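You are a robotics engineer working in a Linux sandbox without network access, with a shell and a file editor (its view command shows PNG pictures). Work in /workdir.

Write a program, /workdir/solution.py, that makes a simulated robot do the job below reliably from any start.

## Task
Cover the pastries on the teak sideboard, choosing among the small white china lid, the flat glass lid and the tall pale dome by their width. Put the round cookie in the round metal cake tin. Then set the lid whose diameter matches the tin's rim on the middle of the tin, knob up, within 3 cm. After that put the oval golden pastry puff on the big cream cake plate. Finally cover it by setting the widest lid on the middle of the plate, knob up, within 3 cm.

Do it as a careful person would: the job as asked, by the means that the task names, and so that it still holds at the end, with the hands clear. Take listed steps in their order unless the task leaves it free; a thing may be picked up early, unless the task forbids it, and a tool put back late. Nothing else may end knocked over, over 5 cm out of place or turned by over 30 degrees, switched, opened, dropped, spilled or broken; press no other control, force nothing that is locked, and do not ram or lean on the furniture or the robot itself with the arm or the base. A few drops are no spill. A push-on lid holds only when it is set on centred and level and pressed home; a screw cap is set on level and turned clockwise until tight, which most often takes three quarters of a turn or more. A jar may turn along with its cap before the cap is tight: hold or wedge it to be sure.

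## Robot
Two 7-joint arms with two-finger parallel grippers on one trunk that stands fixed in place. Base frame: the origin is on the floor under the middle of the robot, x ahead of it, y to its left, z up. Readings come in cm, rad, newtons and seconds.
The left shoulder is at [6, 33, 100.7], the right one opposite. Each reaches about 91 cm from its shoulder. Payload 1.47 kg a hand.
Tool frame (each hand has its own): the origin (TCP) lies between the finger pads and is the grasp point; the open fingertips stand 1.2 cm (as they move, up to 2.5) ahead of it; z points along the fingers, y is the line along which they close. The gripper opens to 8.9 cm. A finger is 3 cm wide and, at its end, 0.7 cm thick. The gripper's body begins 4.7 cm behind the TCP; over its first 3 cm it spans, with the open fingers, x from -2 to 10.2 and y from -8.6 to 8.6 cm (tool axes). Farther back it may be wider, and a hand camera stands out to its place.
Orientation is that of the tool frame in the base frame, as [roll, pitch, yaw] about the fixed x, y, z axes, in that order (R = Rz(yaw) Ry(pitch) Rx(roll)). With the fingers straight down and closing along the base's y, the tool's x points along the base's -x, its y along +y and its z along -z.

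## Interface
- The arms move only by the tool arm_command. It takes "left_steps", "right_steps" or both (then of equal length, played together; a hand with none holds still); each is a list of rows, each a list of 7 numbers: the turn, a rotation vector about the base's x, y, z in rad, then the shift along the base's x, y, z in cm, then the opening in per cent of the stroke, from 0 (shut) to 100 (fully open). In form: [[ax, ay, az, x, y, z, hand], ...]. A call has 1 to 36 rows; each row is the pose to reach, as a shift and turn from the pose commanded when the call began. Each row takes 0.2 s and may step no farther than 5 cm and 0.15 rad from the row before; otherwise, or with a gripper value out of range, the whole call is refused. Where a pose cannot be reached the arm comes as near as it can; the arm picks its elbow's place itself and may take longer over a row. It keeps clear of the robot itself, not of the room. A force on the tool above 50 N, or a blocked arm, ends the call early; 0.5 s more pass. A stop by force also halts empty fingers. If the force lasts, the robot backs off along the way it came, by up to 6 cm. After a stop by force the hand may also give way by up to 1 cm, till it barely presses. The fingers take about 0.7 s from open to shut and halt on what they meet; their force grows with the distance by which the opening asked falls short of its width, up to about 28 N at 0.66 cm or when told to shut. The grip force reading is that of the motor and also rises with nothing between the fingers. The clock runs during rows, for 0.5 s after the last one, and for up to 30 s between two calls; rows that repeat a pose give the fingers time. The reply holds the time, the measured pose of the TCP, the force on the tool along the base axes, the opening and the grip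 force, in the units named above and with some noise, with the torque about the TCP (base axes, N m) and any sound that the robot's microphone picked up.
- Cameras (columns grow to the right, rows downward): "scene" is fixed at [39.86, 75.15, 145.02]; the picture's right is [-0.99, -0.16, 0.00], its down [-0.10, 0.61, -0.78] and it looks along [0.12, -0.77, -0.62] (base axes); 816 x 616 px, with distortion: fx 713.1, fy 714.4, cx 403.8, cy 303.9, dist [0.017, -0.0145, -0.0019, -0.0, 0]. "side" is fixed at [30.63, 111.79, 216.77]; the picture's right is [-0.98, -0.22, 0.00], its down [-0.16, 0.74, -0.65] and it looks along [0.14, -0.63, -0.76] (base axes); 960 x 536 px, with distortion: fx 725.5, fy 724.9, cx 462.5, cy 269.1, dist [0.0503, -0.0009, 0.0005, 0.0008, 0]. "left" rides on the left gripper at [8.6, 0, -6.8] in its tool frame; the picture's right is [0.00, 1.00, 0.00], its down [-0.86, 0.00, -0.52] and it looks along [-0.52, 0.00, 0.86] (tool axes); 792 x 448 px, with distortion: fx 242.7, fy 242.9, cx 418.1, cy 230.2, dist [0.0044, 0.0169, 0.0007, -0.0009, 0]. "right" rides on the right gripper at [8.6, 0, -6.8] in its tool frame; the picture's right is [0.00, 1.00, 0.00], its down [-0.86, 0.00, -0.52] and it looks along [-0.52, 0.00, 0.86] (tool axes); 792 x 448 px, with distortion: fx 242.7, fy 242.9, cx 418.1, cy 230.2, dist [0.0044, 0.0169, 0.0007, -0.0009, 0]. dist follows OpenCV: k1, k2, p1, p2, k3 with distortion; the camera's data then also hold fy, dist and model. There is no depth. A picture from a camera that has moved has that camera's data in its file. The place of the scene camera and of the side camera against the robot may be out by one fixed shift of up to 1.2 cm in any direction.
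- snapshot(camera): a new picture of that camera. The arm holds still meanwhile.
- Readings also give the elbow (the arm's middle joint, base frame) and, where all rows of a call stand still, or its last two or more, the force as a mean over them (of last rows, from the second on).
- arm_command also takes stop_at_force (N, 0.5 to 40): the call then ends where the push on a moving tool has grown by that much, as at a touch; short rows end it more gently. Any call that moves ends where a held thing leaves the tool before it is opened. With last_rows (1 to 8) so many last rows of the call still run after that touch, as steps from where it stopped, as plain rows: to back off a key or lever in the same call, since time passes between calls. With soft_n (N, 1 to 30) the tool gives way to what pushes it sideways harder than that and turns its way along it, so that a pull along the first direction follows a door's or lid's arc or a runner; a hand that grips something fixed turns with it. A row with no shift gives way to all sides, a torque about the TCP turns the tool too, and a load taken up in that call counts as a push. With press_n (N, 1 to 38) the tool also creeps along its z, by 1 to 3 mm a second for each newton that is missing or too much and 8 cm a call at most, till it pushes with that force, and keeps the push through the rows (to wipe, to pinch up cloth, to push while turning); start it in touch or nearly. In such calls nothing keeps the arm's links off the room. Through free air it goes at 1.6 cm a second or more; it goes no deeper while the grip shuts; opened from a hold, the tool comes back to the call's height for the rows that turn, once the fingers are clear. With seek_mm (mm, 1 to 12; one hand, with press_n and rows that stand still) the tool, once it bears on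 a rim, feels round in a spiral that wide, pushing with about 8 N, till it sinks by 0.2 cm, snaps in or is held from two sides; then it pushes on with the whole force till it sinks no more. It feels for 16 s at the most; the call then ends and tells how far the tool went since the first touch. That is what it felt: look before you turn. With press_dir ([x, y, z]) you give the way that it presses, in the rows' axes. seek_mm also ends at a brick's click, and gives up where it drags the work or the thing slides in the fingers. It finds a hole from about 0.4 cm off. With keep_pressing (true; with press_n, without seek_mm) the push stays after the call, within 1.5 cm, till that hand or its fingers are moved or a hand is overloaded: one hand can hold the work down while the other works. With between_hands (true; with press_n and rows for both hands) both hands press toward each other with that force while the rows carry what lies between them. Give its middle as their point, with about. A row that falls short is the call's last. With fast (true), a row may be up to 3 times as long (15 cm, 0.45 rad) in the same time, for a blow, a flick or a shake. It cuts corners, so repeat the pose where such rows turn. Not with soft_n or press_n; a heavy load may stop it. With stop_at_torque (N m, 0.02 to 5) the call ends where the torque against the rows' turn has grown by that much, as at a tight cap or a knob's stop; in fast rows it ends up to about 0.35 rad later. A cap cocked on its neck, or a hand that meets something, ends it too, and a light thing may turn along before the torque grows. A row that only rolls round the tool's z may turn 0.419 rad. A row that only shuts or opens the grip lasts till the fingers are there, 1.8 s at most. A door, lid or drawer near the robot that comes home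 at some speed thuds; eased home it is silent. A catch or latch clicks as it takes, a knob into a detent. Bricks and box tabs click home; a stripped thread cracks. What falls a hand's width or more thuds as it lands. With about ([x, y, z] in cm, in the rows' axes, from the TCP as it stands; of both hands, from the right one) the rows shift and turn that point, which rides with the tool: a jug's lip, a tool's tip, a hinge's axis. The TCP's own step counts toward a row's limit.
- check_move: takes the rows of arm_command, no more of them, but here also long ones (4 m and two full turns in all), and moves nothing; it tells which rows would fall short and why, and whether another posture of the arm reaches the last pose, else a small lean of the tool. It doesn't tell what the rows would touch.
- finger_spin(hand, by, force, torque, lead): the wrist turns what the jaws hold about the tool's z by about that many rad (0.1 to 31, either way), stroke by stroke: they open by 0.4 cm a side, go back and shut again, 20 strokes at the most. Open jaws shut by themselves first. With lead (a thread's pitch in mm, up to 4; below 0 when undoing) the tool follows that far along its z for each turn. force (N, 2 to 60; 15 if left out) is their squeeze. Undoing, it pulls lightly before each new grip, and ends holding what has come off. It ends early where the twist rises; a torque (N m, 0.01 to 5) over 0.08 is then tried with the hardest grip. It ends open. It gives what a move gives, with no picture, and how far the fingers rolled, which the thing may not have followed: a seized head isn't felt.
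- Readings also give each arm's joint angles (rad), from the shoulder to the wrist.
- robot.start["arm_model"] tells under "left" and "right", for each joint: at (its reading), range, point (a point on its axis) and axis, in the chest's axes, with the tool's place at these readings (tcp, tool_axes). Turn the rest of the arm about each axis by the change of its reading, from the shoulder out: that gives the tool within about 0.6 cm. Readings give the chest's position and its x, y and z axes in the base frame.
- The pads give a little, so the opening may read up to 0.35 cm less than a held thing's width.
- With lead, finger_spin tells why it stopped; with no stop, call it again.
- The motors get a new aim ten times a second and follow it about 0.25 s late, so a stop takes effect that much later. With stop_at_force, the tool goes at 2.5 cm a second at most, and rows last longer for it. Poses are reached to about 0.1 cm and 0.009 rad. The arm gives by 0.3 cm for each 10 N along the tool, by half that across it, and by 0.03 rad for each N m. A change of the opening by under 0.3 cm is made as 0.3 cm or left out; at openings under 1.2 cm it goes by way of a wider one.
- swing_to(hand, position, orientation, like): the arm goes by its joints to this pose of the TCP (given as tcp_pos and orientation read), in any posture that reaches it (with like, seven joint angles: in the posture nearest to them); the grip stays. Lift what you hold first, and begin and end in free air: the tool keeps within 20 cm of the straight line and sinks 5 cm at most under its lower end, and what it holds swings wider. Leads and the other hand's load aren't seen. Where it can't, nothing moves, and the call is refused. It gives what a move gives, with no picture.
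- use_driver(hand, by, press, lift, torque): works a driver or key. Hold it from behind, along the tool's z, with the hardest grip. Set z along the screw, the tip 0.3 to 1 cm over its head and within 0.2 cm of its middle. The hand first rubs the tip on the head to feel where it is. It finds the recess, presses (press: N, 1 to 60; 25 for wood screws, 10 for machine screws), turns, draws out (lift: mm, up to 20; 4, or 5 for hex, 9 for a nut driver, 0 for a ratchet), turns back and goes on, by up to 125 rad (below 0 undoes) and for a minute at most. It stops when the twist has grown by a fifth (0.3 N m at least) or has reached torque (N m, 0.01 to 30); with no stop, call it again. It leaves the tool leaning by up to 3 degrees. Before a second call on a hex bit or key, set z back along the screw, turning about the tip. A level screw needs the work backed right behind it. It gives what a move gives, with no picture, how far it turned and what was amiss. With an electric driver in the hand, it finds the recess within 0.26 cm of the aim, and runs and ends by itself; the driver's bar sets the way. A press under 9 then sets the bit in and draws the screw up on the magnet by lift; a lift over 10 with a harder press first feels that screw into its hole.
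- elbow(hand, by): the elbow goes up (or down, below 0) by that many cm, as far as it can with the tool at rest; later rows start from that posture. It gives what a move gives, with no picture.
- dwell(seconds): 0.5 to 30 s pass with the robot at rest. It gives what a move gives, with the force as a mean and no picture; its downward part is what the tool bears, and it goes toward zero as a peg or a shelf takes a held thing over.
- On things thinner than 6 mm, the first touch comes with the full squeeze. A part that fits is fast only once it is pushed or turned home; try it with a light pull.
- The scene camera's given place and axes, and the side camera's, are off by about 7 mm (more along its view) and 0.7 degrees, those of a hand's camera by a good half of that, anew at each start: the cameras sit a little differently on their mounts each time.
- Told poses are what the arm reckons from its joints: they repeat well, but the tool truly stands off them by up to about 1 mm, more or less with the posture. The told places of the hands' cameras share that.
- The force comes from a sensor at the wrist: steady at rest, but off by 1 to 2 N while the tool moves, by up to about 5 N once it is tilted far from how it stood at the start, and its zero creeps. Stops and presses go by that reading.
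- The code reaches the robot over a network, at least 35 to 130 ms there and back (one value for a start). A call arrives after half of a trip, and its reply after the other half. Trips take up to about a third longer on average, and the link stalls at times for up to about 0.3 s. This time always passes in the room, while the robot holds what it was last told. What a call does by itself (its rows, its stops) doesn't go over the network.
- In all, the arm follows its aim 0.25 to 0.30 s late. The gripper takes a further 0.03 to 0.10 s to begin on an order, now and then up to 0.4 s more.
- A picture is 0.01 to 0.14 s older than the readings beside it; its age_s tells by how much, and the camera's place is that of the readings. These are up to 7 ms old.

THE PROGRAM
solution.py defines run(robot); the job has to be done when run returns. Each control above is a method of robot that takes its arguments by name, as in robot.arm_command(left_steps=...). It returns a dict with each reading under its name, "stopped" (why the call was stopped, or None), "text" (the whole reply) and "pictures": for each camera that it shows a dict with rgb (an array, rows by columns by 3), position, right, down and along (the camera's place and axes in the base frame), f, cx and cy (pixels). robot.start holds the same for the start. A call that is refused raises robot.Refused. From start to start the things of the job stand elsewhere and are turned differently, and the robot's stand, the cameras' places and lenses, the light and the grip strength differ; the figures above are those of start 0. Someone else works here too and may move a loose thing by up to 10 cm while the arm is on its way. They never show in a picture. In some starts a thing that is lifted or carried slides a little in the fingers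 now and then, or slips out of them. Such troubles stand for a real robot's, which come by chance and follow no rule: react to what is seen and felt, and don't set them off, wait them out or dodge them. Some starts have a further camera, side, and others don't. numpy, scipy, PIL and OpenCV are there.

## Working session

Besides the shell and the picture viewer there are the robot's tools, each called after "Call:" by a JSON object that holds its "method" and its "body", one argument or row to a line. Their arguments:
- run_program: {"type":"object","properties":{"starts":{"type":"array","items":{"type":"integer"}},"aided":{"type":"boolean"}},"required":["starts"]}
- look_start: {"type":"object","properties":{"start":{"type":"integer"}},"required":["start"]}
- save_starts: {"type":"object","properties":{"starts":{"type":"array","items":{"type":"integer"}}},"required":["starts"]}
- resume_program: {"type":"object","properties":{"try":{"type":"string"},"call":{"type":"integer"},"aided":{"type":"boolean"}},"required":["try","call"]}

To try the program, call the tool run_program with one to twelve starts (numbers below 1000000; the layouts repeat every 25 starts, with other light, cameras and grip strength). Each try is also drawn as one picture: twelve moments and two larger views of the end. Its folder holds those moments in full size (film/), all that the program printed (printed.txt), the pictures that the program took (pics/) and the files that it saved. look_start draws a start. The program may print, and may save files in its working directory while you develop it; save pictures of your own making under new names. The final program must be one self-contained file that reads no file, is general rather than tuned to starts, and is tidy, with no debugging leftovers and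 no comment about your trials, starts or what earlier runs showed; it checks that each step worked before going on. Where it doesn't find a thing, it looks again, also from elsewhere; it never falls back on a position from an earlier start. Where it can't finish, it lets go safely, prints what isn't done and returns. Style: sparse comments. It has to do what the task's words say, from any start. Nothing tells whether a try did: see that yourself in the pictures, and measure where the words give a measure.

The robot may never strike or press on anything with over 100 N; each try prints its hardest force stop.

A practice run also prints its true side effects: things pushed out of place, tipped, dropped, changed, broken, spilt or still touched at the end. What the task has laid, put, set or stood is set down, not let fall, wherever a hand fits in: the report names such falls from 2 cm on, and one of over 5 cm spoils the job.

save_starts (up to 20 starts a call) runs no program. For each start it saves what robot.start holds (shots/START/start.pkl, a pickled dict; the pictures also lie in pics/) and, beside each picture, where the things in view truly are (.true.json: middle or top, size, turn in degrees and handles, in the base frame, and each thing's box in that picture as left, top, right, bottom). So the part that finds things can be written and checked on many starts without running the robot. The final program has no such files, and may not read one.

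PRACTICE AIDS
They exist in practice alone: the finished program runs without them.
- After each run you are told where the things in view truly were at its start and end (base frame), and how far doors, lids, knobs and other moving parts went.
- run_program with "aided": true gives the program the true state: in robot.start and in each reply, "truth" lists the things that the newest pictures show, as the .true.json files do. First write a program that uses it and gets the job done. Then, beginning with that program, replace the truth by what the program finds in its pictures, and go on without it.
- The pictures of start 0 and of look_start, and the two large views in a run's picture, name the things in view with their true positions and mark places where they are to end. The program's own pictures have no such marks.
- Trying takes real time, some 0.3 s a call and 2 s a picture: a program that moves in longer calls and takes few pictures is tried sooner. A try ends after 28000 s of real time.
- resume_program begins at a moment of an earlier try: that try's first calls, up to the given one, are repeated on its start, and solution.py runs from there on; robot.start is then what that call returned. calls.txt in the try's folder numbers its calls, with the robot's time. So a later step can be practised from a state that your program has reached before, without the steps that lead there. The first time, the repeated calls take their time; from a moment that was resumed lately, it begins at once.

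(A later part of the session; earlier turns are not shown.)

```bash
cd /workdir && sed -n 860,1303p solution.py
```

```text
    tilt: float
    roll: float
    shy: float          # from 0 for a deep grip to 1 for the very fingertips
    swing: float        # turn between taking and setting down
    short: float        # how far short of the middle it is set down, to spare reach
    aside: np.ndarray   # shift of the hover pose
    path: list          # shifts and tips by which the thing is drawn out
    posture: tuple      # from which the arm comes, if not from its present one

    def __post_init__(self):
        self.facing = self.heading + np.arctan(np.tan(self.roll) * np.sin(self.tilt))     # of the pads, seen from above
        self.span = self.thing.span(self.facing)

    def pose(self, base, tip=0):
        return tipped(self.level(base, self.heading), base, np.add(self.thing.lean, tip))

    def level(self, base, heading):
        return grip_pose(self.thing, base, self.roll, self.tilt, heading, self.span, self.shy)

    def hover(self):
        return backed_off(self.pose(self.thing.at), 6, 4) + self.aside

    def drawn_out(self):
        return [self.pose(self.thing.at + shift, tip) for shift, tip in self.path]

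    def shaky(self):
        return self.span > 2.2 * self.thing.pinch[1] or abs(self.roll) > 0.15 or self.shy > 0.4


class Job(Sight):
    def __init__(self, robot):
        super().__init__(robot)
        self.mishaps, self.trail, self.shifted = [], [], []
        self.undone = ["cookie into the tin", "matching lid on the tin", "puff onto the plate", "widest lid on the plate"]

    def in_place(self, thing, vessel):
        if thing.lost or vessel.lost:
            return False
        off = thing.at - vessel.seat(thing)
        room = 2.0 if thing.knob else vessel.radius - thing.radius if vessel.height > 3 else 4.0
        return np.hypot(*off[:2]) < room and abs(off[2]) < 1 and np.hypot(*thing.lean) < 0.15

    def arch(self, thing, start, goal):
        """Heights over the straight way, at the SHARES, at which the thing clears what is beneath even if it slides in the fingers."""
        if goal[2] == TOP:
            return 1.2 * SHARES
        solids = self.solids(thing)[len(FURNITURE):] * [1, 1, 1, 1, 1, 1, 1, 0]
        points = np.linspace(start, goal + 0 * start, 41, axis=-2)
        beneath = np.stack([level < thing.radius + 1.5 for level, _ in self.room.gaps(points, solids)], -1)
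        ground = np.where(beneath, solids[:, 2] + solids[:, 5], TOP + 0.8).max(-1)
        steps = maximum_filter1d(ground, 11, mode="nearest") - points[..., 2]
        clearance = (2.6 if thing.knob else 1.6) + thing.radius * np.sin(np.hypot(*thing.lean))
        return np.concatenate([steps[..., ::5], ground[..., -1:] - goal[2]], -1) + clearance

    def way_out(self, thing, goal):
        """Shifts of the thing's base, and how it is tipped there, by which it is drawn out from what hems it in.

        A lid under the blind cannot be lifted far, so its near edge is raised to pass over the plate's rim.
        """
        solids, raised, start = self.solids(thing), 1.05 * UP[:3], thing.at + 2.6 * UP[:3]
        if goal[2] == TOP:
            return [(0 * raised if thing.knob else raised, 0)]

        def under_blind(places):
            return self.room.from_base(places)[..., 0] + thing.radius - FURNITURE[0, 0]

        roofed = thing.height < 3 and under_blind(start) > 0
        fixed = np.arange(len(solids)) < len(FURNITURE)
        bottoms, tops = solids[:, 2] - solids[:, 5], solids[:, 2] + solids[:, 5]
        beside = (tops > start[2] - (0.6 if roofed else 2.4)) & (bottoms < start[2] + thing.height)
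        above = fixed & (bottoms < start[2] + thing.height + 10)
        if thing.flat() or any(level < thing.radius - 1 for level, _ in self.room.gaps(thing.at, solids[beside & ~fixed])):
            return [(raised, 0), (start - thing.at, 0)]

        def places(trials):
            return start + bundle(trials[..., ::2], trials[..., 1::2], 0)

        def cost(trials):
            stops = np.concatenate([places(0 * trials[:, :2]), places(trials), np.tile(goal, (len(trials), 1, 1))], 1)
            points = np.linspace(stops[:, 1:], stops[:, :-1], 10, endpoint=False, axis=2)
            gaps = np.stack([level for level, _ in self.room.gaps(points, solids)], -1) - thing.radius
            close = np.maximum(0, 2.5 - gaps) ** 2 + 10 * np.maximum(0, 0.5 - gaps)
            tight = close[:, :2][..., beside].reshape(len(trials), 20, -1)
            cramped = (np.maximum(0, [[6], [14]] - (gaps[:, :2, 0][..., above] + thing.radius)) * [[0.6], [0.25]]) ** 2
            brink = np.maximum(0, thing.radius + 5 - self.room.from_base(stops[:, 1:3])[..., 0]) ** 2
            return ((tight.max(1) + tight.mean(1)).sum(1) + 3 * close[:, 1, 0][:, above].sum(1) + cramped.sum((1, 2))
                    + close[:, 2][..., above].max(1).sum(1) + 0.4 * self.arch(thing, stops[:, 2], goal).mean(1)
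                    + 0.5 * brink.sum(1) + 0.15 * np.linalg.norm(np.diff(stops[:, :3], axis=1), axis=-1).sum(1))

        stops = places(search(cost, [-5, -5, -18, -18], [5, 5, 18, 18], usual=0, size=256, rounds=6)[0])
        tips = roofed * np.clip(0.22 - 0.04 * under_blind(stops), 0, 0.3)
        shifts = stops - thing.at + np.outer(thing.radius * np.sin(tips), UP[:3])
        return [(raised, 0), *zip(shifts, np.outer(tips, self.room.turn[:2, 1])), (shifts[-1], 0)]

    def way_over(self, grip, pose, start, goal):
        """From a pose that holds the thing at `start`: the poses along its arch, on the goal, and drawn back."""
        toward = (self.arms[grip.hand].points[0] - goal) * [1, 1, 0]
        down = grip.level(goal + np.multiply.outer(grip.short, toward / np.linalg.norm(toward)), grip.heading + grip.swing)
        way = [pose + share * (down - pose) + rise * UP for share, rise in zip(SHARES, self.arch(grip.thing, start, goal))]
        return [*way, down, backed_off(down, 5, 5)]

    def plan_grip(self, hand, posture, thing, goal, path, size):
        """The best way for this hand to take the thing and to set it down, with its cost."""
        solids = np.r_[self.solids(thing), self.parked(other(hand))]
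        easy, here = (posture[1][5], posture[1]) if posture else (self.bearing(hand, thing.at), self.pose(hand))
        swing = self.bearing(hand, goal) - self.bearing(hand, thing.at)
        tilts, roll, liking = ((0, 1.35), 0, 0.8) if thing.knob else ((-0.65, 1.0), 0.25, 0)
        if thing.flat():
            tilts, roll = (-0.5, 0.5), 0

        def grips(trials):
            return Grip(hand, thing, *trials.T[:6], bundle(*trials.T[6:], 0, 0, 0, 0), path, posture)

        def cost(trials):
            grip = grips(trials)
            keys = [grip.hover(), grip.pose(thing.at), *grip.drawn_out()]
            keys += self.way_over(grip, keys[-1], thing.at + path[-1][0], goal)
            length, width = thing.pinch[:2]
            slant = (length ** 2 - width ** 2) * np.sin(2 * (grip.facing - thing.yaw)) * 2 / grip.span ** 2
            by_corners = (thing.flat() and goal[2] > TOP) * ramp(np.abs(grip.tilt), 0.11, 0.19)
            unease = ((8 if thing.knob else 20 if roll else 150) * (grip.tilt - liking) ** 2 + 30 * by_corners + 300 * grip.roll ** 2
                      + np.abs(grip.swing) + 6 * grip.short ** 2 + 0.15 * (grip.aside ** 2).sum(-1) + np.abs(grip.heading - here[5])
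                      + 100 * slant ** 2 + 8 * (grip.span - 2 * width) + 20 * grip.shy + 8 * self.screened(thing, eye_of(keys[0])))
            return self.strain(hand, np.stack(keys, 1), thing.opening(grip.facing), solids, True, thing.margin, posture) + unease

        best, value = search(cost, [easy - 3, tilts[0], -roll, 0, -1.7, 0, -5, -5],
                             [easy + 3, tilts[1], roll, bool(thing.knob), 1.7, thing.leeway(), 5, 5],
                             [easy if thing.knob else np.nan, np.nan, np.nan, 0, swing, 0, 0, 0], size, rounds=6)
        return grips(best), value

    def choose_grip(self, thing, goal):
        """Plan for the hand at work; while no good plan is found, try the other hand, other postures and a harder search."""
        plans, path, idle = [], self.way_out(thing, goal), other(self.hand)
        turned = [(hand, posture, 300, 40) for hand in HANDS for posture in self.turned_over(hand, thing.at) if not thing.knob]
        for hand, posture, size, good in ((self.hand, None, 96, 25), (idle, None, 96, 40), *turned,
                                          (self.hand, None, 400, 60), (idle, None, 400, 0)):
            grip, value = self.plan_grip(hand, posture, thing, goal, path, size)
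            doubt = 12 * (hand == idle or bool(posture)) + (40 if posture else 20) * self.mishaps.count((hand, thing))
            plans.append((value + doubt, value, grip))
            rank, value, grip = min(plans, key=lambda plan: plan[0])
            if rank < good:
                break
        return grip, value

    def clearing(self, thing):
        """The most open spot nearby to which the thing could slide; for a flat one, where a hand can stand upright."""
        solids, shares = self.solids(thing), np.linspace(0, 1, 8)[:, None]
        standing = (solids[:, 2] - solids[:, 5] < thing.at[2] + thing.height) & (solids[:, 2] + solids[:, 5] > thing.at[2] + 0.5)

        def crowding(trials):
            places = thing.at + shares * bundle(*trials.T[:2], 0)[:, None]
            gaps = np.stack([level for level, _ in self.room.gaps(places, solids)], -1)
            scrape = np.maximum(0, np.minimum(gaps[:, 0], thing.radius + 1) - gaps.min(1))[:, standing]
            brink = np.maximum(0, thing.radius + 3.5 - self.room.from_base(places[:, -1])[:, 0])
            cost = (np.maximum(0, thing.radius + 8 - gaps[:, -1]) ** 2).sum(1) + 100 * (scrape.sum(1) + brink)
            if thing.flat():
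                upright = grip_pose(thing, places[:, -1], 0, 0.1, trials[:, 2], thing.span(0), 0)[:, None]
                cost += 2 * np.min([self.strain(hand, upright, thing.opening(0), solids, lead_in=True) for hand in HANDS], 0, initial=40)
            return cost + np.linalg.norm(trials[:, :2], axis=1)

        return np.append(thing.at[:2] + search(crowding, [-12, -12, -2.5], [12, 12, 2.5], size=192)[0][:2], TOP)

    def plan_slide(self, thing, goal):
        """The hand, and the poses by which its shut fingertips come down on the thing's top and slide it toward the goal.

        A knob that stands between two slats of the blind shows that the fingers fit there too; it follows the slats out.
        """
        solids, spot, out = self.solids(thing), thing.at + [0, 0, thing.height], np.zeros(6)
        if thing.knob:
            (depth, along, _), halves = self.room.from_base(thing.at), FURNITURE[[0, 0]]
            halves[0, 3], halves[1, 2] = along - thing.knob[0], along + thing.knob[0]
            solids, spot = np.r_[self.room.boxes(halves), solids[1:]], thing.at + self.room.turn @ [-0.6, 0, thing.knob[1]]
            out[:3] = max(0, depth + thing.knob[0] - FURNITURE[0, 0]) * self.room.turn @ [-1, -0.2, 0]
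        rest = np.r_[(goal - thing.at)[:2], 0, 0, 0, 0] - out

        def poses(trials):
            tilt, heading, share = trials.T
            touch = backed_off(bundle(*spot, 0, tilt, heading), fingertip(0), 0)
            touch[:, :3] += 1.5 * np.sign(tilt)[:, None] * tool_axes(touch)[..., 0]
            end = touch + out + np.outer(share, rest)
            return np.stack([backed_off(touch, 6, 2), backed_off(touch, 1.5, 1.5), touch + 1.3 * UP, touch,
                             touch + out, end, backed_off(end, 4, 4)], 1)

        def cost(hand, trials):
            askew = bool(thing.knob) * (trials[:, 1] - self.room.heading)
            return (self.strain(hand, poses(trials), 0, np.r_[solids, self.parked(other(hand))], True)
                    + 50 * askew ** 2 + 15 * (1 - trials[:, 2]) + 15 * (hand != self.hand))

        plans = {hand: search(lambda trials: cost(hand, trials), [-0.9, -3.6, 0.3], [1.3, 3.6, 1], rounds=6) for hand in HANDS}
        hand = min(HANDS, key=lambda hand: plans[hand][1])
        if plans[hand][1] > 1.5 * HOPELESS:
            raise Stuck(f"the {thing.name} is out of reach")
        return hand, poses(plans[hand][0][None])[0]

    def draw_out(self, thing, goal):
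        """Slide a low thing that the fingers cannot get round into the open."""
        place, (hand, keys) = thing.at, self.plan_slide(thing, goal)
        self.take_up(hand)
        self.asked[hand] = 0
        self.travel(hand, keys[0])
        self.look_again(thing, self.view(hand))
        if thing.lost or np.linalg.norm(thing.at - place) > 1:
            return
        _, near, above, touch, out, end, _ = keys + np.r_[thing.at - place, 0, 0, 0]
        if self.move(hand, [near, above, touch - UP], stride=0.4, stop_at_force=3) and abs(self.pose(hand)[2] - touch[2]) < 0.8:
            pose, press = self.pose(hand), 12 if thing.knob else 3
            self.move(hand, [pose] * 4 + [pose + out - touch, pose + end - touch], stride=0.4, press_n=press, press_dir=[0, 0, -1])
            thing.at = thing.at + (end - touch)[:3]
        self.move(hand, [self.pose(hand) + 1.3 * UP, backed_off(self.pose(hand), 5, 3)])

    def approach(self, grip):
        """Bring the open fingers round the thing, looking at each stage; False if anything there has moved."""
        hand, thing = grip.hand, grip.thing
        place, yaw = thing.at, thing.yaw
        self.take_up(hand)
        self.asked[hand] = float(thing.opening(grip.facing))
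        if grip.posture:
            self.turn_over(hand, grip.posture, grip.hover())
        else:
            self.travel(hand, grip.hover())
        views = self.views()
        self.look_again(thing, views[0])

        def undisturbed(leeway):
            turned = thing.oval and abs(wrap(2 * (thing.yaw - yaw))) > 0.45
            return not thing.lost and not turned and np.linalg.norm(thing.at - place) < leeway

        if self.check_others(thing, views) > 1 or not undisturbed(1.2):
            return False
        clear = not self.move(hand, backed_off(grip.pose(thing.at), 2, 1), stop_at_force=8)
        self.look_again(thing, self.view(hand))
        if clear and undisturbed(1.5):
            place, clear = thing.at, self.settle(grip)
            views = self.views()
            self.check_others(thing, views)
            if self.check(thing, views[:1]) < 0.7 and clear:
                thing.at = place
                return True
        if not clear:
            self.mishaps.append((hand, thing))
            thing.margin = min(thing.margin + 0.3, 0.6)
        self.move(hand, backed_off(self.pose(hand), 4, 4))
        return False

    def settle(self, grip):
        """Lower the fingers round the thing; for a flat one, so far that they rest on the top once they are closed."""
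        hand, thing = grip.hand, grip.thing
        pose = grip.pose(thing.at)
        if not thing.flat():
            self.move(hand, [backed_off(pose, 2, 1), pose], stride=0.5, stop_at_force=5)
            return np.linalg.norm((self.pose(hand) - pose)[:3]) < 0.4
        growth = fingertip(grip.span) - fingertip(self.gap(hand))
        self.move(hand, [backed_off(pose, 2, 1), pose + 0.8 * UP], stride=0.5, stop_at_force=5)
        self.move(hand, pose - 0.7 * UP, stride=0.2, stop_at_force=3)
        touch = self.pose(hand)
        return touch[2] < pose[2] - growth + 0.45 and not self.move(hand, touch + (growth - 0.14) * UP)

    def holds(self, grip):
        return 1.1 * grip.thing.pinch[1] < self.gap(grip.hand) < grip.span + 0.8 and self.squeeze(grip.hand) > 1.6

    def pinch(self, grip):
        """Close on a brittle pastry until it is held with about 10 N.

        Each step aims straight at a firm hold, since jaws that stall at a feeble touch may snap shut.
        """
        hand, thing = grip.hand, grip.thing
        gap = thing.span(grip.facing) + 0.1
        while gap > 1.1 * thing.pinch[1]:
            self.set_gap(hand, gap)
            force = self.squeeze(hand)
            if force > 5.5:
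                return
            step = (JAW_STEP + thing.give * gap) * (1 - force / 8)
            if step < JAW_STEP:
                self.set_gap(hand, gap + 0.8)     # a fine step needs a run-up
            gap -= step

    def carry(self, grip, keys, stride):
        """Take the held thing through the key poses, noting the way, and go on if it only shifts in the fingers."""
        hand, way = grip.hand, between(np.vstack([self.pose(grip.hand), keys]), stride, 0.13)
        while len(way):
            stopped = self.move(hand, way, stride=1.2 * stride)
            passed = self.nearest(hand, way) + 1 if stopped else len(way)
            self.trail, way = [*self.trail, *way[:passed]], way[passed:]
            if self.holds(grip) and self.squeeze(hand) < 3:
                self.set_gap(hand, self.asked[hand] - JAW_STEP)
            if not self.holds(grip):
                raise Stuck(f"the {grip.thing.name} slipped out")
            if stopped and "left the tool" not in stopped:
                raise Stuck(stopped)
        grip.thing.at = self.held_at(grip)

    def lift(self, grip):
        self.held, self.trail = grip, [self.pose(grip.hand)]
        if grip.thing.knob:
            self.set_gap(grip.hand, 0)
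        else:
            self.pinch(grip)
        if not self.holds(grip):
            raise Stuck(f"the fingers missed the {grip.thing.name}")
        keys = grip.drawn_out()
        self.carry(grip, keys[:1], 0.5)
        self.carry(grip, keys, 1.5)

    def cross(self, grip, goal):
        """Carry the held thing to just over the goal, turning as suits best now; gives the height for setting it down."""
        solids, pose, start = self.solids(grip.thing), self.pose(grip.hand), self.held_at(grip)
        turned = pose[5] - grip.heading

        def cost(trials):
            grip.swing, grip.short = trials.T
            keys = np.stack(self.way_over(grip, pose, start, goal), 1)
            return self.strain(grip.hand, keys, grip.span + 1, solids) + np.abs(grip.swing - turned) + 6 * grip.short ** 2

        (grip.swing, grip.short), value = search(cost, [turned - 1.7, 0], [turned + 1.7, grip.thing.leeway()], size=32)
        if value > HOPELESS:
            raise Stuck(f"the place for the {grip.thing.name} is out of reach")
        *way, down, _ = self.way_over(grip, pose, start, goal)
        self.carry(grip, way, 3)
        return down[2]

    def deliver(self, grip, vessel):
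        for _ in range(4):
            level = self.cross(grip, vessel.seat(grip.thing))
            if self.check(vessel, self.views()) < 0.8 and self.lower(grip, level):
                return
        vessel.lost = True
        raise Stuck(f"the {grip.thing.name} does not come to rest on the {vessel.name}")

    def lower(self, grip, level):
        """Go down until the held thing is borne; False if that is not felt with the hand at about this level.

        With a flat thing the hand stops just short, since fingertips that land tighten their grip.
        """
        hand, flat, (force, creep) = grip.hand, grip.thing.flat(), (4.5, 0.2) if grip.thing.knob else (2, 0.07)
        for height, stride, push in ((1.8, 0.5, force + 2.5), (0.45, 2.5 * creep, force + 0.5), (0.25 if flat else -1, creep, force)):
            pose = self.pose(hand)
            touched = self.move(hand, pose + (level + height - pose[2]) * UP, stride=stride, stop_at_force=push)
            if not self.holds(grip):
                return True
        return (touched or flat) and self.pose(hand)[2] < level + 1.6

    def release(self):
        grip, self.held = self.held, None
        hand, thing = grip.hand, grip.thing
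        thing.yaw += self.pose(hand)[5] - grip.heading
        thing.at, thing.lean, thing.lost, thing.fell = self.held_at(grip), (0, 0), True, not self.holds(grip)
        self.set_gap(hand, max(self.gap(hand), 2 * thing.pinch[1]) + (2.0 if thing.knob else 1.0))
        pose = self.pose(hand)
        self.move(hand, [backed_off(pose, 2, 1), backed_off(pose, 5, 5)])

    def held_at(self, grip):
        pose = self.pose(grip.hand)
        return pose[:3] - grip_pose(grip.thing, np.zeros(3), *pose[3:], grip.span, grip.shy)[:3]

    def put_back(self):
        """After a mishap: take what is still held back along its way, and set it down where it was."""
        grip = self.held
        if self.holds(grip):
            self.move(grip.hand, [*self.trail[:0:-1], self.trail[0] + 1.8 * UP], stride=1.5)
            self.lower(grip, self.trail[0][2])
        self.release()

    def try_once(self, thing, vessel):
        """Carry the thing to the vessel or, if it cannot be held well where it lies, only into the open."""
        self.turn_back()
        goal, direct, solids = vessel.seat(thing), True, self.solids(thing)
        grip, cost = self.choose_grip(thing, goal)
        awkward = (grip.shaky() or thing.flat() and cost > 40) and self.shifted.count(thing) < 2
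        if (awkward or cost > HOPELESS) and thing.at[2] < TOP + 1.5:
            spot = self.clearing(thing)
            if np.linalg.norm(spot - thing.at) > 2:
                shifting, shifting_cost = self.choose_grip(thing, spot)
                if cost > HOPELESS or shifting_cost < cost + 30:
                    goal, direct, grip, cost = spot, False, shifting, shifting_cost
        if cost > HOPELESS:
            if direct or thing.height > 3:
                raise Stuck(f"the {thing.name} is out of reach")
            self.draw_out(thing, goal)
        elif self.approach(grip):
            if np.abs(self.solids(thing) - solids).max() > 1:
                grip.path = self.way_out(thing, goal)
            self.lift(grip)
            if direct:
                self.deliver(grip, vessel)
            else:
                self.lower(grip, self.cross(grip, goal))
                self.shifted.append(thing)
            self.release()

    def bring(self, thing, vessel):
        """Put the thing in or on the vessel, and see that it is there. If it fell there, it is set down anew."""
        for tries_left in range(11, -1, -1):
            for item in (vessel, thing):
                if item.lost and not self.seek(item):
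                    raise Stuck(f"the {item.name} is nowhere to be seen")
            if self.in_place(thing, vessel) and not (thing.fell and tries_left > 3):
                return
            if not tries_left:
                raise Stuck(f"the {thing.name} could not be brought to the {vessel.name}")
            try:
                self.try_once(thing, vessel)
            except Stuck as trouble:
                print(f"Trying again: {trouble}")
                self.mishaps.append((self.hand, thing))
                if self.held:
                    self.put_back()
                else:
                    self.seek(thing)
            views = self.views()
            thing.lost = not self.find(thing, views)
            if not thing.lost:
                self.check(thing, views[:1])     # the hand's camera is the nearest, and has the last word
            self.check_others(thing, views)

    def do(self):
        self.survey()
        cookie, puff, tin, plate, *lids = self.things
        lids = [lid for lid in lids if lid.width]
        if len(lids) < 2 or not tin.width:
            raise Stuck("the tin and the lids could not be measured")
        fitting, widest = min(lids, key=lambda lid: abs(lid.width - tin.width)), max(lids, key=lambda lid: lid.width)
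        if fitting is widest or abs(fitting.width - tin.width) > 2:
            raise Stuck("no lid of the tin's width is to be seen")
        steps = [(cookie, tin), (fitting, tin), (puff, plate), (widest, plate)]
        for thing, vessel in steps:
            self.bring(thing, vessel)
            self.undone.pop(0)
        self.undone = ["the last check of both lids"]
        self.watch(self.room.to_base(MIDDLE), 38)
        views = self.views()
        for lid, vessel in steps[1::2]:
            lid.lost = not self.find(lid, views)
            self.bring(lid, vessel)


def run(robot):
    job = Job(robot)
    try:
        job.do()
    except (Stuck, robot.Refused) as trouble:
        if job.held:
            job.put_back()
        print(f"Stopped: {trouble}. Not done: {'; '.join(job.undone)}.")
```

Call:
{"method": "run_program", "body": {
  "starts": [7020,7021,7022,7023,7024,7085,7110,7135,7160,7185]
}}

```text
start 7020: the program ran to its end; ended at 181 s after 129 calls; force stops 0; side effects: none; picture: runs/098_start7020/film.png
truly, at the start (base frame, cm): cashew cookie middle [51.8, -18.4, 83.4], turned -115.0 degrees; round cake tin middle [54.0, -5.0, 86.0], turned -90.0 degrees; glass pot lid middle [74.0, -4.0, 85.2], turned -90.0 degrees; curry puff middle [46.9, -28.5, 84.3], turned -136.0 degrees; cake plate middle [58.0, 20.0, 83.9], turned -90.0 degrees; cake dome middle [67.7, -24.0, 89.5], turned -90.0 degrees; china mug lid middle [47.0, 37.0, 84.5], turned -90.0 degrees
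truly, at the end (base frame, cm): cashew cookie middle [54.0, -4.8, 83.7], turned -113.0 degrees; round cake tin middle [54.0, -5.0, 86.0], turned -90.0 degrees; glass pot lid middle [53.9, -4.9, 91.2], turned -90.0 degrees; cake plate middle [58.0, 20.0, 83.9], turned -90.0 degrees; cake dome middle [57.9, 20.2, 90.5], turned -94.0 degrees; big black oven door middle [43.0, -62.3, 103.1], turned to 0.0 degrees (shut 0.0, open 88.0); pink towel middle [51.4, -66.0, 117.3], its own corners [[40.9, -33.8, 103.7], [42.1, -100.9, 104.9], [72.2, -98.2, 113.3], [72.1, -34.3, 113.0]], 69% lying open; back blind slat middle [82.0, -2.8, 145.5], turned to 0.0 degrees (shut -2.0, open 70.0); back blind slat middle [82.0, 4.9, 145.5], turned to 0.0 degrees (shut -2.0, open 70.0)
truly, parts that move: big black oven door turns from 0 (shut) to 88 (open) degrees: 0 at the start, 0 to 0 on the way, 0 at the end; teak sideboard eighth door turns from 0 (shut) to 100 (open) degrees: 0 at the start, 0 to 0 on the way, 0 at the end; back blind slat turns from -2 (shut) to 70 (open) degrees: 0 at the start, 0 to 0 on the way, 0 at the end; back blind slat turns from -2 (shut) to 70 (open) degrees: 0 at the start, 0 to 0 on the way, 0 at the end

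start 7021: the program ran to its end; ended at 229 s after 166 calls; force stops 0; side effects: none; picture: runs/098_start7021/film.png
truly, at the start (base frame, cm): cashew cookie middle [52.6, -20.1, 83.4], turned -178.0 degrees; round cake tin middle [54.0, -5.0, 86.0], turned -90.0 degrees; glass pot lid middle [74.0, -4.0, 85.2], turned -90.0 degrees; curry puff middle [51.7, -30.4, 84.3], turned 166.0 degrees; cake plate middle [58.0, 20.0, 83.9], turned -90.0 degrees; cake dome middle [67.7, -24.0, 89.5], turned -90.0 degrees; china mug lid middle [47.0, 37.0, 84.5], turned -90.0 degrees
truly, at the end (base frame, cm): cashew cookie middle [54.1, -5.2, 83.7], turned 177.0 degrees; round cake tin middle [54.0, -5.0, 86.0], turned -90.0 degrees; glass pot lid middle [54.0, -5.1, 91.2], turned -90.0 degrees; cake plate middle [58.0, 20.0, 83.9], turned -90.0 degrees; cake dome middle [58.3, 19.8, 90.5], turned -90.0 degrees; big black oven door middle [43.0, -62.4, 103.1], turned to 0.0 degrees (shut 0.0, open 88.0); pink towel middle [51.4, -66.0, 117.3], its own corners [[40.9, -33.8, 103.7], [42.0, -100.9, 104.9], [72.2, -98.2, 113.3], [72.1, -34.3, 113.0]], 69% lying open
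truly, parts that move: big black oven door turns from 0 (shut) to 88 (open) degrees: 0 at the start, 0 to 0 on the way, 0 at the end; back blind slat turns from -2 (shut) to 70 (open) degrees: 0 at the start, 0 to 0 on the way, 0 at the end; back blind slat turns from -2 (shut) to 70 (open) degrees: 0 at the start, 0 to 0 on the way, 0 at the end; back blind slat turns from -2 (shut) to 70 (open) degrees: 0 at the start, 0 to 0 on the way, 0 at the end; teak sideboard eighth door turns from 0 (shut) to 100 (open) degrees: 0 at the start, 0 to 0 on the way, 0 at the end; back blind slat turns from -2 (shut) to 70 (open) degrees: 0 at the start, 0 to 0 on the way, 0 at the end; back blind slat turns from -2 (shut) to 70 (open) degrees: 0 at the start, 0 to 0 on the way, 0 at the end

start 7022: the program ran to its end; ended at 178 s after 138 calls; force stops 0; side effects: none; picture: runs/098_start7022/film.png
truly, at the start (base frame, cm): cashew cookie middle [50.1, -14.8, 83.4], turned 79.0 degrees; round cake tin middle [59.0, 0.0, 86.0], turned -90.0 degrees; glass pot lid middle [79.0, 1.0, 85.2], turned -90.0 degrees; curry puff middle [57.9, -25.0, 84.3], turned -101.0 degrees; cake plate middle [63.0, 25.0, 83.9], turned -90.0 degrees; cake dome middle [72.7, -19.0, 89.5], turned -90.0 degrees; china mug lid middle [52.0, 42.0, 84.5], turned -90.0 degrees
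truly, at the end (base frame, cm): cashew cookie middle [58.9, -0.1, 83.7], turned 77.0 degrees; round cake tin middle [59.0, 0.0, 86.0], turned -90.0 degrees; glass pot lid middle [58.8, -0.1, 91.2], turned -75.0 degrees; cake plate middle [63.0, 25.0, 83.9], turned -90.0 degrees; cake dome middle [63.1, 24.8, 90.5], turned -90.0 degrees; big black oven door middle [48.0, -57.4, 103.1], turned to 0.0 degrees (shut 0.0, open 88.0); pink towel middle [56.4, -61.0, 117.3], its own corners [[46.1, -29.0, 103.6], [47.1, -95.9, 104.9], [77.2, -93.3, 113.3], [77.1, -29.3, 113.0]], 68% lying open; back blind slat middle [87.0, 2.2, 145.5], turned to 0.0 degrees (shut -2.0, open 70.0); back blind slat middle [87.0, 9.9, 145.5], turned to 0.0 degrees (shut -2.0, open 70.0)
truly, parts that move: big black oven door turns from 0 (shut) to 88 (open) degrees: 0 at the start, 0 to 0 on the way, 0 at the end; back blind slat turns from -2 (shut) to 70 (open) degrees: 0 at the start, 0 to 0 on the way, 0 at the end; back blind slat turns from -2 (shut) to 70 (open) degrees: 0 at the start, 0 to 0 on the way, 0 at the end; teak sideboard eighth door turns from 0 (shut) to 100 (open) degrees: 0 at the start, 0 to 0 on the way, 0 at the end; back blind slat turns from -2 (shut) to 70 (open) degrees: 0 at the start, 0 to 0 on the way, 0 at the end; back blind slat turns from -2 (shut) to 70 (open) degrees: 0 at the start, 0 to 0 on the way, 0 at the end; back blind slat turns from -2 (shut) to 70 (open) degrees: 0 at the start, 0 to 0 on the way, 0 at the end

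start 7023: the program ran to its end; ended at 181 s after 139 calls; force stops 0; side effects: none; picture: runs/098_start7023/film.png
truly, at the start (base frame, cm): cashew cookie middle [49.4, -11.3, 83.4], turned 24.0 degrees; round cake tin middle [59.0, 5.0, 86.0], turned -90.0 degrees; glass pot lid middle [79.0, 6.0, 85.2], turned -90.0 degrees; curry puff middle [58.4, -18.5, 84.3], turned 75.0 degrees; cake plate middle [63.0, 30.0, 83.9], turned -90.0 degrees; cake dome middle [72.7, -14.0, 89.5], turned -90.0 degrees; big black oven door middle [48.0, -52.4, 103.1], turned to 0.0 degrees (shut 0.0, open 88.0); china mug lid middle [52.0, 47.0, 84.5], turned -90.0 degrees
truly, at the end (base frame, cm): cashew cookie middle [58.8, 5.0, 83.7], turned 23.0 degrees; round cake tin middle [59.0, 5.0, 86.0], turned -90.0 degrees; glass pot lid middle [58.8, 5.1, 91.2], turned -108.0 degrees; cake plate middle [63.0, 30.0, 83.9], turned -90.0 degrees; cake dome middle [62.8, 29.9, 90.5], turned -90.0 degrees; big black oven door middle [48.0, -52.4, 103.1], turned to 0.0 degrees (shut 0.0, open 88.0); pink towel middle [56.4, -56.0, 117.3], its own corners [[46.5, -24.2, 103.6], [47.1, -90.9, 104.9], [77.2, -88.2, 113.3], [77.1, -24.3, 113.0]], 68% lying open; back blind slat middle [87.0, 7.2, 145.5], turned to 0.0 degrees (shut -2.0, open 70.0); back blind slat middle [87.0, 14.9, 145.5], turned to -0.0 degrees (shut -2.0, open 70.0)
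truly, parts that move: big black oven door turns from 0 (shut) to 88 (open) degrees: 0 at the start, 0 to 0 on the way, 0 at the end; teak sideboard eighth door turns from 0 (shut) to 100 (open) degrees: 0 at the start, 0 to 0 on the way, 0 at the end; back blind slat turns from -2 (shut) to 70 (open) degrees: 0 at the start, 0 to 0 on the way, 0 at the end; back blind slat turns from -2 (shut) to 70 (open) degrees: 0 at the start, 0 to 0 on the way, 0 at the end; back blind slat turns from -2 (shut) to 70 (open) degrees: 0 at the start, 0 to 0 on the way, 0 at the end; back blind slat turns from -2 (shut) to 70 (open) degrees: 0 at the start, 0 to 0 on the way, 0 at the end; back blind slat turns from -2 (shut) to 70 (open) degrees: -0 at the start, -0 to -0 on the way, -0 at the end

start 7024: the program ran to its end; ended at 145 s after 112 calls; force stops 0; side effects: none; picture: runs/098_start7024/film.png
truly, at the start (base frame, cm): cashew cookie middle [56.3, -13.7, 83.4], turned -76.0 degrees; round cake tin middle [59.0, 0.0, 86.0], turned -90.0 degrees; glass pot lid middle [79.0, 1.0, 85.2], turned -90.0 degrees; curry puff middle [53.6, -22.4, 84.3], turned -38.0 degrees; cake plate middle [63.0, 25.0, 83.9], turned -90.0 degrees; cake dome middle [72.7, -19.0, 89.5], turned -90.0 degrees; china mug lid middle [52.0, 42.0, 84.5], turned -90.0 degrees
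truly, at the end (base frame, cm): cashew cookie middle [59.0, 0.0, 83.7], turned -77.0 degrees; round cake tin middle [59.0, 0.0, 86.0], turned -90.0 degrees; glass pot lid middle [59.1, 0.0, 91.2], turned -87.0 degrees; cake plate middle [63.0, 25.0, 83.9], turned -90.0 degrees; cake dome middle [63.4, 24.9, 90.5], turned -90.0 degrees; big black oven door middle [48.0, -57.4, 103.1], turned to 0.0 degrees (shut 0.0, open 88.0); pink towel middle [56.4, -61.0, 117.3], its own corners [[45.9, -28.8, 103.7], [47.0, -95.9, 104.9], [77.2, -93.2, 113.3], [77.1, -29.3, 113.0]], 69% lying open; back blind slat middle [87.0, 2.2, 145.5], turned to 0.0 degrees (shut -2.0, open 70.0); back blind slat middle [87.0, 9.9, 145.5], turned to -0.0 degrees (shut -2.0, open 70.0)
truly, parts that move: big black oven door turns from 0 (shut) to 88 (open) degrees: 0 at the start, 0 to 0 on the way, 0 at the end; back blind slat turns from -2 (shut) to 70 (open) degrees: 0 at the start, 0 to 0 on the way, 0 at the end; back blind slat turns from -2 (shut) to 70 (open) degrees: 0 at the start, 0 to 0 on the way, -0 at the end; teak sideboard eighth door turns from 0 (shut) to 100 (open) degrees: 0 at the start, 0 to 0 on the way, 0 at the end; back blind slat turns from -2 (shut) to 70 (open) degrees: 0 at the start, 0 to 0 on the way, 0 at the end; back blind slat turns from -2 (shut) to 70 (open) degrees: 0 at the start, 0 to 0 on the way, 0 at the end; back blind slat turns from -2 (shut) to 70 (open) degrees: 0 at the start, 0 to 0 on the way, 0 at the end

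start 7085: the program ran to its end; ended at 288 s after 219 calls; force stops 0; side effects: none; picture: runs/098_start7085/film.png
truly, at the start (base frame, cm): cashew cookie middle [28.6, -43.6, 83.4], turned 121.0 degrees; round cake tin middle [45.3, -38.2, 86.0], turned -135.0 degrees; glass pot lid middle [60.1, -51.6, 85.2], turned -135.0 degrees; curry puff middle [22.4, -50.3, 84.3], turned 108.0 degrees; cake plate middle [65.8, -23.3, 83.9], turned -135.0 degrees; cake dome middle [41.6, -61.3, 89.5], turned -135.0 degrees; china mug lid middle [70.0, -3.5, 84.5], turned -135.0 degrees; drinking glass middle [82.0, -4.2, 88.8], turned -135.0 degrees; back blind slat middle [55.8, -67.2, 145.5], turned to 0.0 degrees (shut -2.0, open 70.0); back blind slat middle [50.4, -72.6, 145.5], turned to 0.0 degrees (shut -2.0, open 70.0); back blind slat middle [61.2, -61.8, 145.5], turned to 0.0 degrees (shut -2.0, open 70.0); big black oven door middle [-3.1, -70.9, 103.1], turned to 0.0 degrees (shut 0.0, open 88.0); back blind slat middle [45.0, -78.0, 145.5], turned to 0.0 degrees (shut -2.0, open 70.0)
truly, at the end (base frame, cm): cashew cookie middle [45.6, -38.1, 83.7], turned 120.0 degrees; round cake tin middle [45.3, -38.2, 86.0], turned -135.0 degrees; glass pot lid middle [45.5, -37.9, 91.2], turned 146.0 degrees; cake plate middle [65.8, -23.3, 83.9], turned -135.0 degrees; cake dome middle [66.1, -23.3, 90.5], turned -129.0 degrees
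truly, parts that move: back blind slat turns from -2 (shut) to 70 (open) degrees: 0 at the start, 0 to 0 on the way, 0 at the end; back blind slat turns from -2 (shut) to 70 (open) degrees: 0 at the start, 0 to 0 on the way, 0 at the end; back blind slat turns from -2 (shut) to 70 (open) degrees: 0 at the start, 0 to 0 on the way, 0 at the end; big black oven door turns from 0 (shut) to 88 (open) degrees: 0 at the start, 0 to 0 on the way, 0 at the end; back blind slat turns from -2 (shut) to 70 (open) degrees: 0 at the start, 0 to 0 on the way, 0 at the end; back blind slat turns from -2 (shut) to 70 (open) degrees: 0 at the start, 0 to 0 on the way, 0 at the end; back blind slat turns from -2 (shut) to 70 (open) degrees: 0 at the start, 0 to 0 on the way, 0 at the end; back blind slat turns from -2 (shut) to 70 (open) degrees: 0 at the start, 0 to 0 on the way, 0 at the end
Trying again: stopped in row 11 (right hand): the arm was blocked (forearm on something outside); the commanded pose is now the measured one

start 7110: the program ran to its end; ended at 233 s after 177 calls; force stops 0; side effects: none; picture: runs/098_start7110/film.png
truly, at the start (base frame, cm): cashew cookie middle [28.6, -43.6, 83.4], turned 121.0 degrees; round cake tin middle [45.3, -38.2, 86.0], turned -135.0 degrees; glass pot lid middle [60.1, -51.6, 85.2], turned -135.0 degrees; curry puff middle [22.4, -50.3, 84.3], turned 108.0 degrees; cake plate middle [65.8, -23.3, 83.9], turned -135.0 degrees; cake dome middle [41.6, -61.3, 89.5], turned -135.0 degrees; back blind slat middle [61.2, -61.8, 145.5], turned to 0.0 degrees (shut -2.0, open 70.0); back blind slat middle [55.8, -67.2, 145.5], turned to 0.0 degrees (shut -2.0, open 70.0); back blind slat middle [66.6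, -56.4, 145.5], turned to 0.0 degrees (shut -2.0, open 70.0); back blind slat middle [50.4, -72.6, 145.5], turned to 0.0 degrees (shut -2.0, open 70.0); china mug lid middle [70.0, -3.5, 84.5], turned -135.0 degrees
truly, at the end (base frame, cm): cashew cookie middle [45.3, -38.1, 83.7], turned 116.0 degrees; round cake tin middle [45.3, -38.2, 86.0], turned -135.0 degrees; glass pot lid middle [45.4, -37.9, 91.2], turned -174.0 degrees; curry puff middle [65.5, -23.0, 85.1], turned -128.0 degrees; cake plate middle [65.8, -23.3, 83.9], turned -135.0 degrees; cake dome middle [65.9, -23.3, 90.5], turned -131.0 degrees
truly, parts that move: back blind slat turns from -2 (shut) to 70 (open) degrees: 0 at the start, 0 to 0 on the way, 0 at the end; back blind slat turns from -2 (shut) to 70 (open) degrees: 0 at the start, 0 to 0 on the way, 0 at the end; back blind slat turns from -2 (shut) to 70 (open) degrees: 0 at the start, 0 to 0 on the way, 0 at the end; back blind slat turns from -2 (shut) to 70 (open) degrees: 0 at the start, 0 to 0 on the way, 0 at the end; back blind slat turns from -2 (shut) to 70 (open) degrees: 0 at the start, 0 to 0 on the way, 0 at the end; back blind slat turns from -2 (shut) to 70 (open) degrees: 0 at the start, 0 to 0 on the way, 0 at the end; back blind slat turns from -2 (shut) to 70 (open) degrees: 0 at the start, 0 to 0 on the way, 0 at the end; back blind slat turns from -2 (shut) to 70 (open) degrees: 0 at the start, 0 to 0 on the way, 0 at the end

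start 7135: the program ran to its end; ended at 232 s after 175 calls; force stops 0; side effects: none; picture: runs/098_start7135/film.png
truly, at the start (base frame, cm): cashew cookie middle [28.6, -43.6, 83.4], turned 121.0 degrees; round cake tin middle [45.3, -38.2, 86.0], turned -135.0 degrees; glass pot lid middle [60.1, -51.6, 85.2], turned -135.0 degrees; curry puff middle [22.4, -50.3, 84.3], turned 108.0 degrees; cake plate middle [65.8, -23.3, 83.9], turned -135.0 degrees; cake dome middle [41.6, -61.3, 89.5], turned -135.0 degrees
truly, at the end (base frame, cm): cashew cookie middle [45.3, -38.0, 83.7], turned 121.0 degrees; round cake tin middle [45.3, -38.2, 86.0], turned -135.0 degrees; glass pot lid middle [45.2, -37.9, 91.2], turned -174.0 degrees; curry puff middle [65.4, -23.1, 85.1], turned -158.0 degrees; cake plate middle [65.8, -23.3, 83.9], turned -135.0 degrees; cake dome middle [65.7, -23.2, 90.5], turned -128.0 degrees
truly, parts that move: back blind slat turns from -2 (shut) to 70 (open) degrees: 0 at the start, 0 to 0 on the way, 0 at the end; back blind slat turns from -2 (shut) to 70 (open) degrees: 0 at the start, 0 to 0 on the way, -0 at the end; back blind slat turns from -2 (shut) to 70 (open) degrees: 0 at the start, 0 to 0 on the way, 0 at the end; back blind slat turns from -2 (shut) to 70 (open) degrees: 0 at the start, 0 to 0 on the way, 0 at the end; back blind slat turns from -2 (shut) to 70 (open) degrees: 0 at the start, 0 to 0 on the way, 0 at the end; back blind slat turns from -2 (shut) to 70 (open) degrees: 0 at the start, 0 to 0 on the way, 0 at the end; back blind slat turns from -2 (shut) to 70 (open) degrees: 0 at the start, 0 to 0 on the way, 0 at the end; back blind slat turns from -2 (shut) to 70 (open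) degrees: 0 at the start, 0 to 0 on the way, 0 at the end

start 7160: the program ran to its end; ended at 275 s after 203 calls; force stops 0; side effects: none; picture: runs/098_start7160/film.png
truly, at the start (base frame, cm): cashew cookie middle [28.6, -43.6, 83.4], turned 121.0 degrees; round cake tin middle [45.3, -38.2, 86.0], turned -135.0 degrees; glass pot lid middle [60.1, -51.6, 85.2], turned -135.0 degrees; curry puff middle [22.4, -50.3, 84.3], turned 108.0 degrees; cake plate middle [65.8, -23.3, 83.9], turned -135.0 degrees; cake dome middle [41.6, -61.3, 89.5], turned -135.0 degrees; back blind slat middle [55.8, -67.2, 145.5], turned to 0.0 degrees (shut -2.0, open 70.0); back blind slat middle [61.2, -61.8, 145.5], turned to 0.0 degrees (shut -2.0, open 70.0); back blind slat middle [50.4, -72.6, 145.5], turned to 0.0 degrees (shut -2.0, open 70.0); china mug lid middle [70.0, -3.5, 84.5], turned -135.0 degrees; back blind slat middle [66.6, -56.4, 145.5], turned to 0.0 degrees (shut -2.0, open 70.0); back blind slat middle [45.0, -78.0, 145.5], turned to 0.0 degrees (shut -2.0, open 70.0)
truly, at the end (base frame, cm): cashew cookie middle [45.5, -37.9, 83.7], turned 121.0 degrees; round cake tin middle [45.3, -38.2, 86.0], turned -135.0 degrees; glass pot lid middle [45.6, -37.8, 91.2], turned 155.0 degrees; curry puff middle [66.0, -23.0, 85.1], turned -158.0 degrees; cake plate middle [65.8, -23.3, 83.9], turned -135.0 degrees; cake dome middle [65.9, -23.1, 90.5], turned -102.0 degrees; china mug lid middle [70.0, -3.5, 84.5], turned -135.0 degrees
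truly, parts that move: back blind slat turns from -2 (shut) to 70 (open) degrees: 0 at the start, 0 to 0 on the way, 0 at the end; back blind slat turns from -2 (shut) to 70 (open) degrees: 0 at the start, 0 to 0 on the way, 0 at the end; back blind slat turns from -2 (shut) to 70 (open) degrees: 0 at the start, 0 to 0 on the way, 0 at the end; back blind slat turns from -2 (shut) to 70 (open) degrees: 0 at the start, 0 to 0 on the way, 0 at the end; back blind slat turns from -2 (shut) to 70 (open) degrees: 0 at the start, 0 to 0 on the way, 0 at the end; back blind slat turns from -2 (shut) to 70 (open) degrees: 0 at the start, 0 to 0 on the way, 0 at the end; back blind slat turns from -2 (shut) to 70 (open) degrees: 0 at the start, 0 to 0 on the way, -0 at the end; back blind slat turns from -2 (shut) to 70 (open) degrees: 0 at the start, 0 to 0 on the way, 0 at the end
Trying again: the puff slipped out

start 7185: the program ran to its end; ended at 223 s after 175 calls; force stops 0; side effects: none; picture: runs/098_start7185/film.png
truly, at the start (base frame, cm): cashew cookie middle [28.6, -43.6, 83.4], turned 121.0 degrees; round cake tin middle [45.3, -38.2, 86.0], turned -135.0 degrees; glass pot lid middle [60.1, -51.6, 85.2], turned -135.0 degrees; curry puff middle [22.4, -50.3, 84.3], turned 108.0 degrees; cake plate middle [65.8, -23.3, 83.9], turned -135.0 degrees; cake dome middle [41.6, -61.3, 89.5], turned -135.0 degrees
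truly, at the end (base frame, cm): cashew cookie middle [45.1, -38.0, 83.7], turned 121.0 degrees; round cake tin middle [45.3, -38.2, 86.0], turned -135.0 degrees; glass pot lid middle [45.0, -38.0, 91.2], turned -174.0 degrees; curry puff middle [64.8, -23.8, 85.1], turned -161.0 degrees; cake plate middle [65.8, -23.3, 83.9], turned -135.0 degrees; cake dome middle [65.6, -23.4, 90.5], turned -130.0 degrees
truly, parts that move: back blind slat turns from -2 (shut) to 70 (open) degrees: 0 at the start, 0 to 0 on the way, 0 at the end; back blind slat turns from -2 (shut) to 70 (open) degrees: 0 at the start, 0 to 0 on the way, 0 at the end; back blind slat turns from -2 (shut) to 70 (open) degrees: 0 at the start, 0 to 0 on the way, 0 at the end; back blind slat turns from -2 (shut) to 70 (open) degrees: 0 at the start, 0 to 0 on the way, 0 at the end; back blind slat turns from -2 (shut) to 70 (open) degrees: 0 at the start, 0 to 0 on the way, 0 at the end; back blind slat turns from -2 (shut) to 70 (open) degrees: 0 at the start, 0 to 0 on the way, 0 at the end; back blind slat turns from -2 (shut) to 70 (open) degrees: 0 at the start, 0 to 0 on the way, 0 at the end; back blind slat turns from -2 (shut) to 70 (open) degrees: 0 at the start, 0 to 0 on the way, 0 at the end
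Trying again: the right arm did not keep to its way
```

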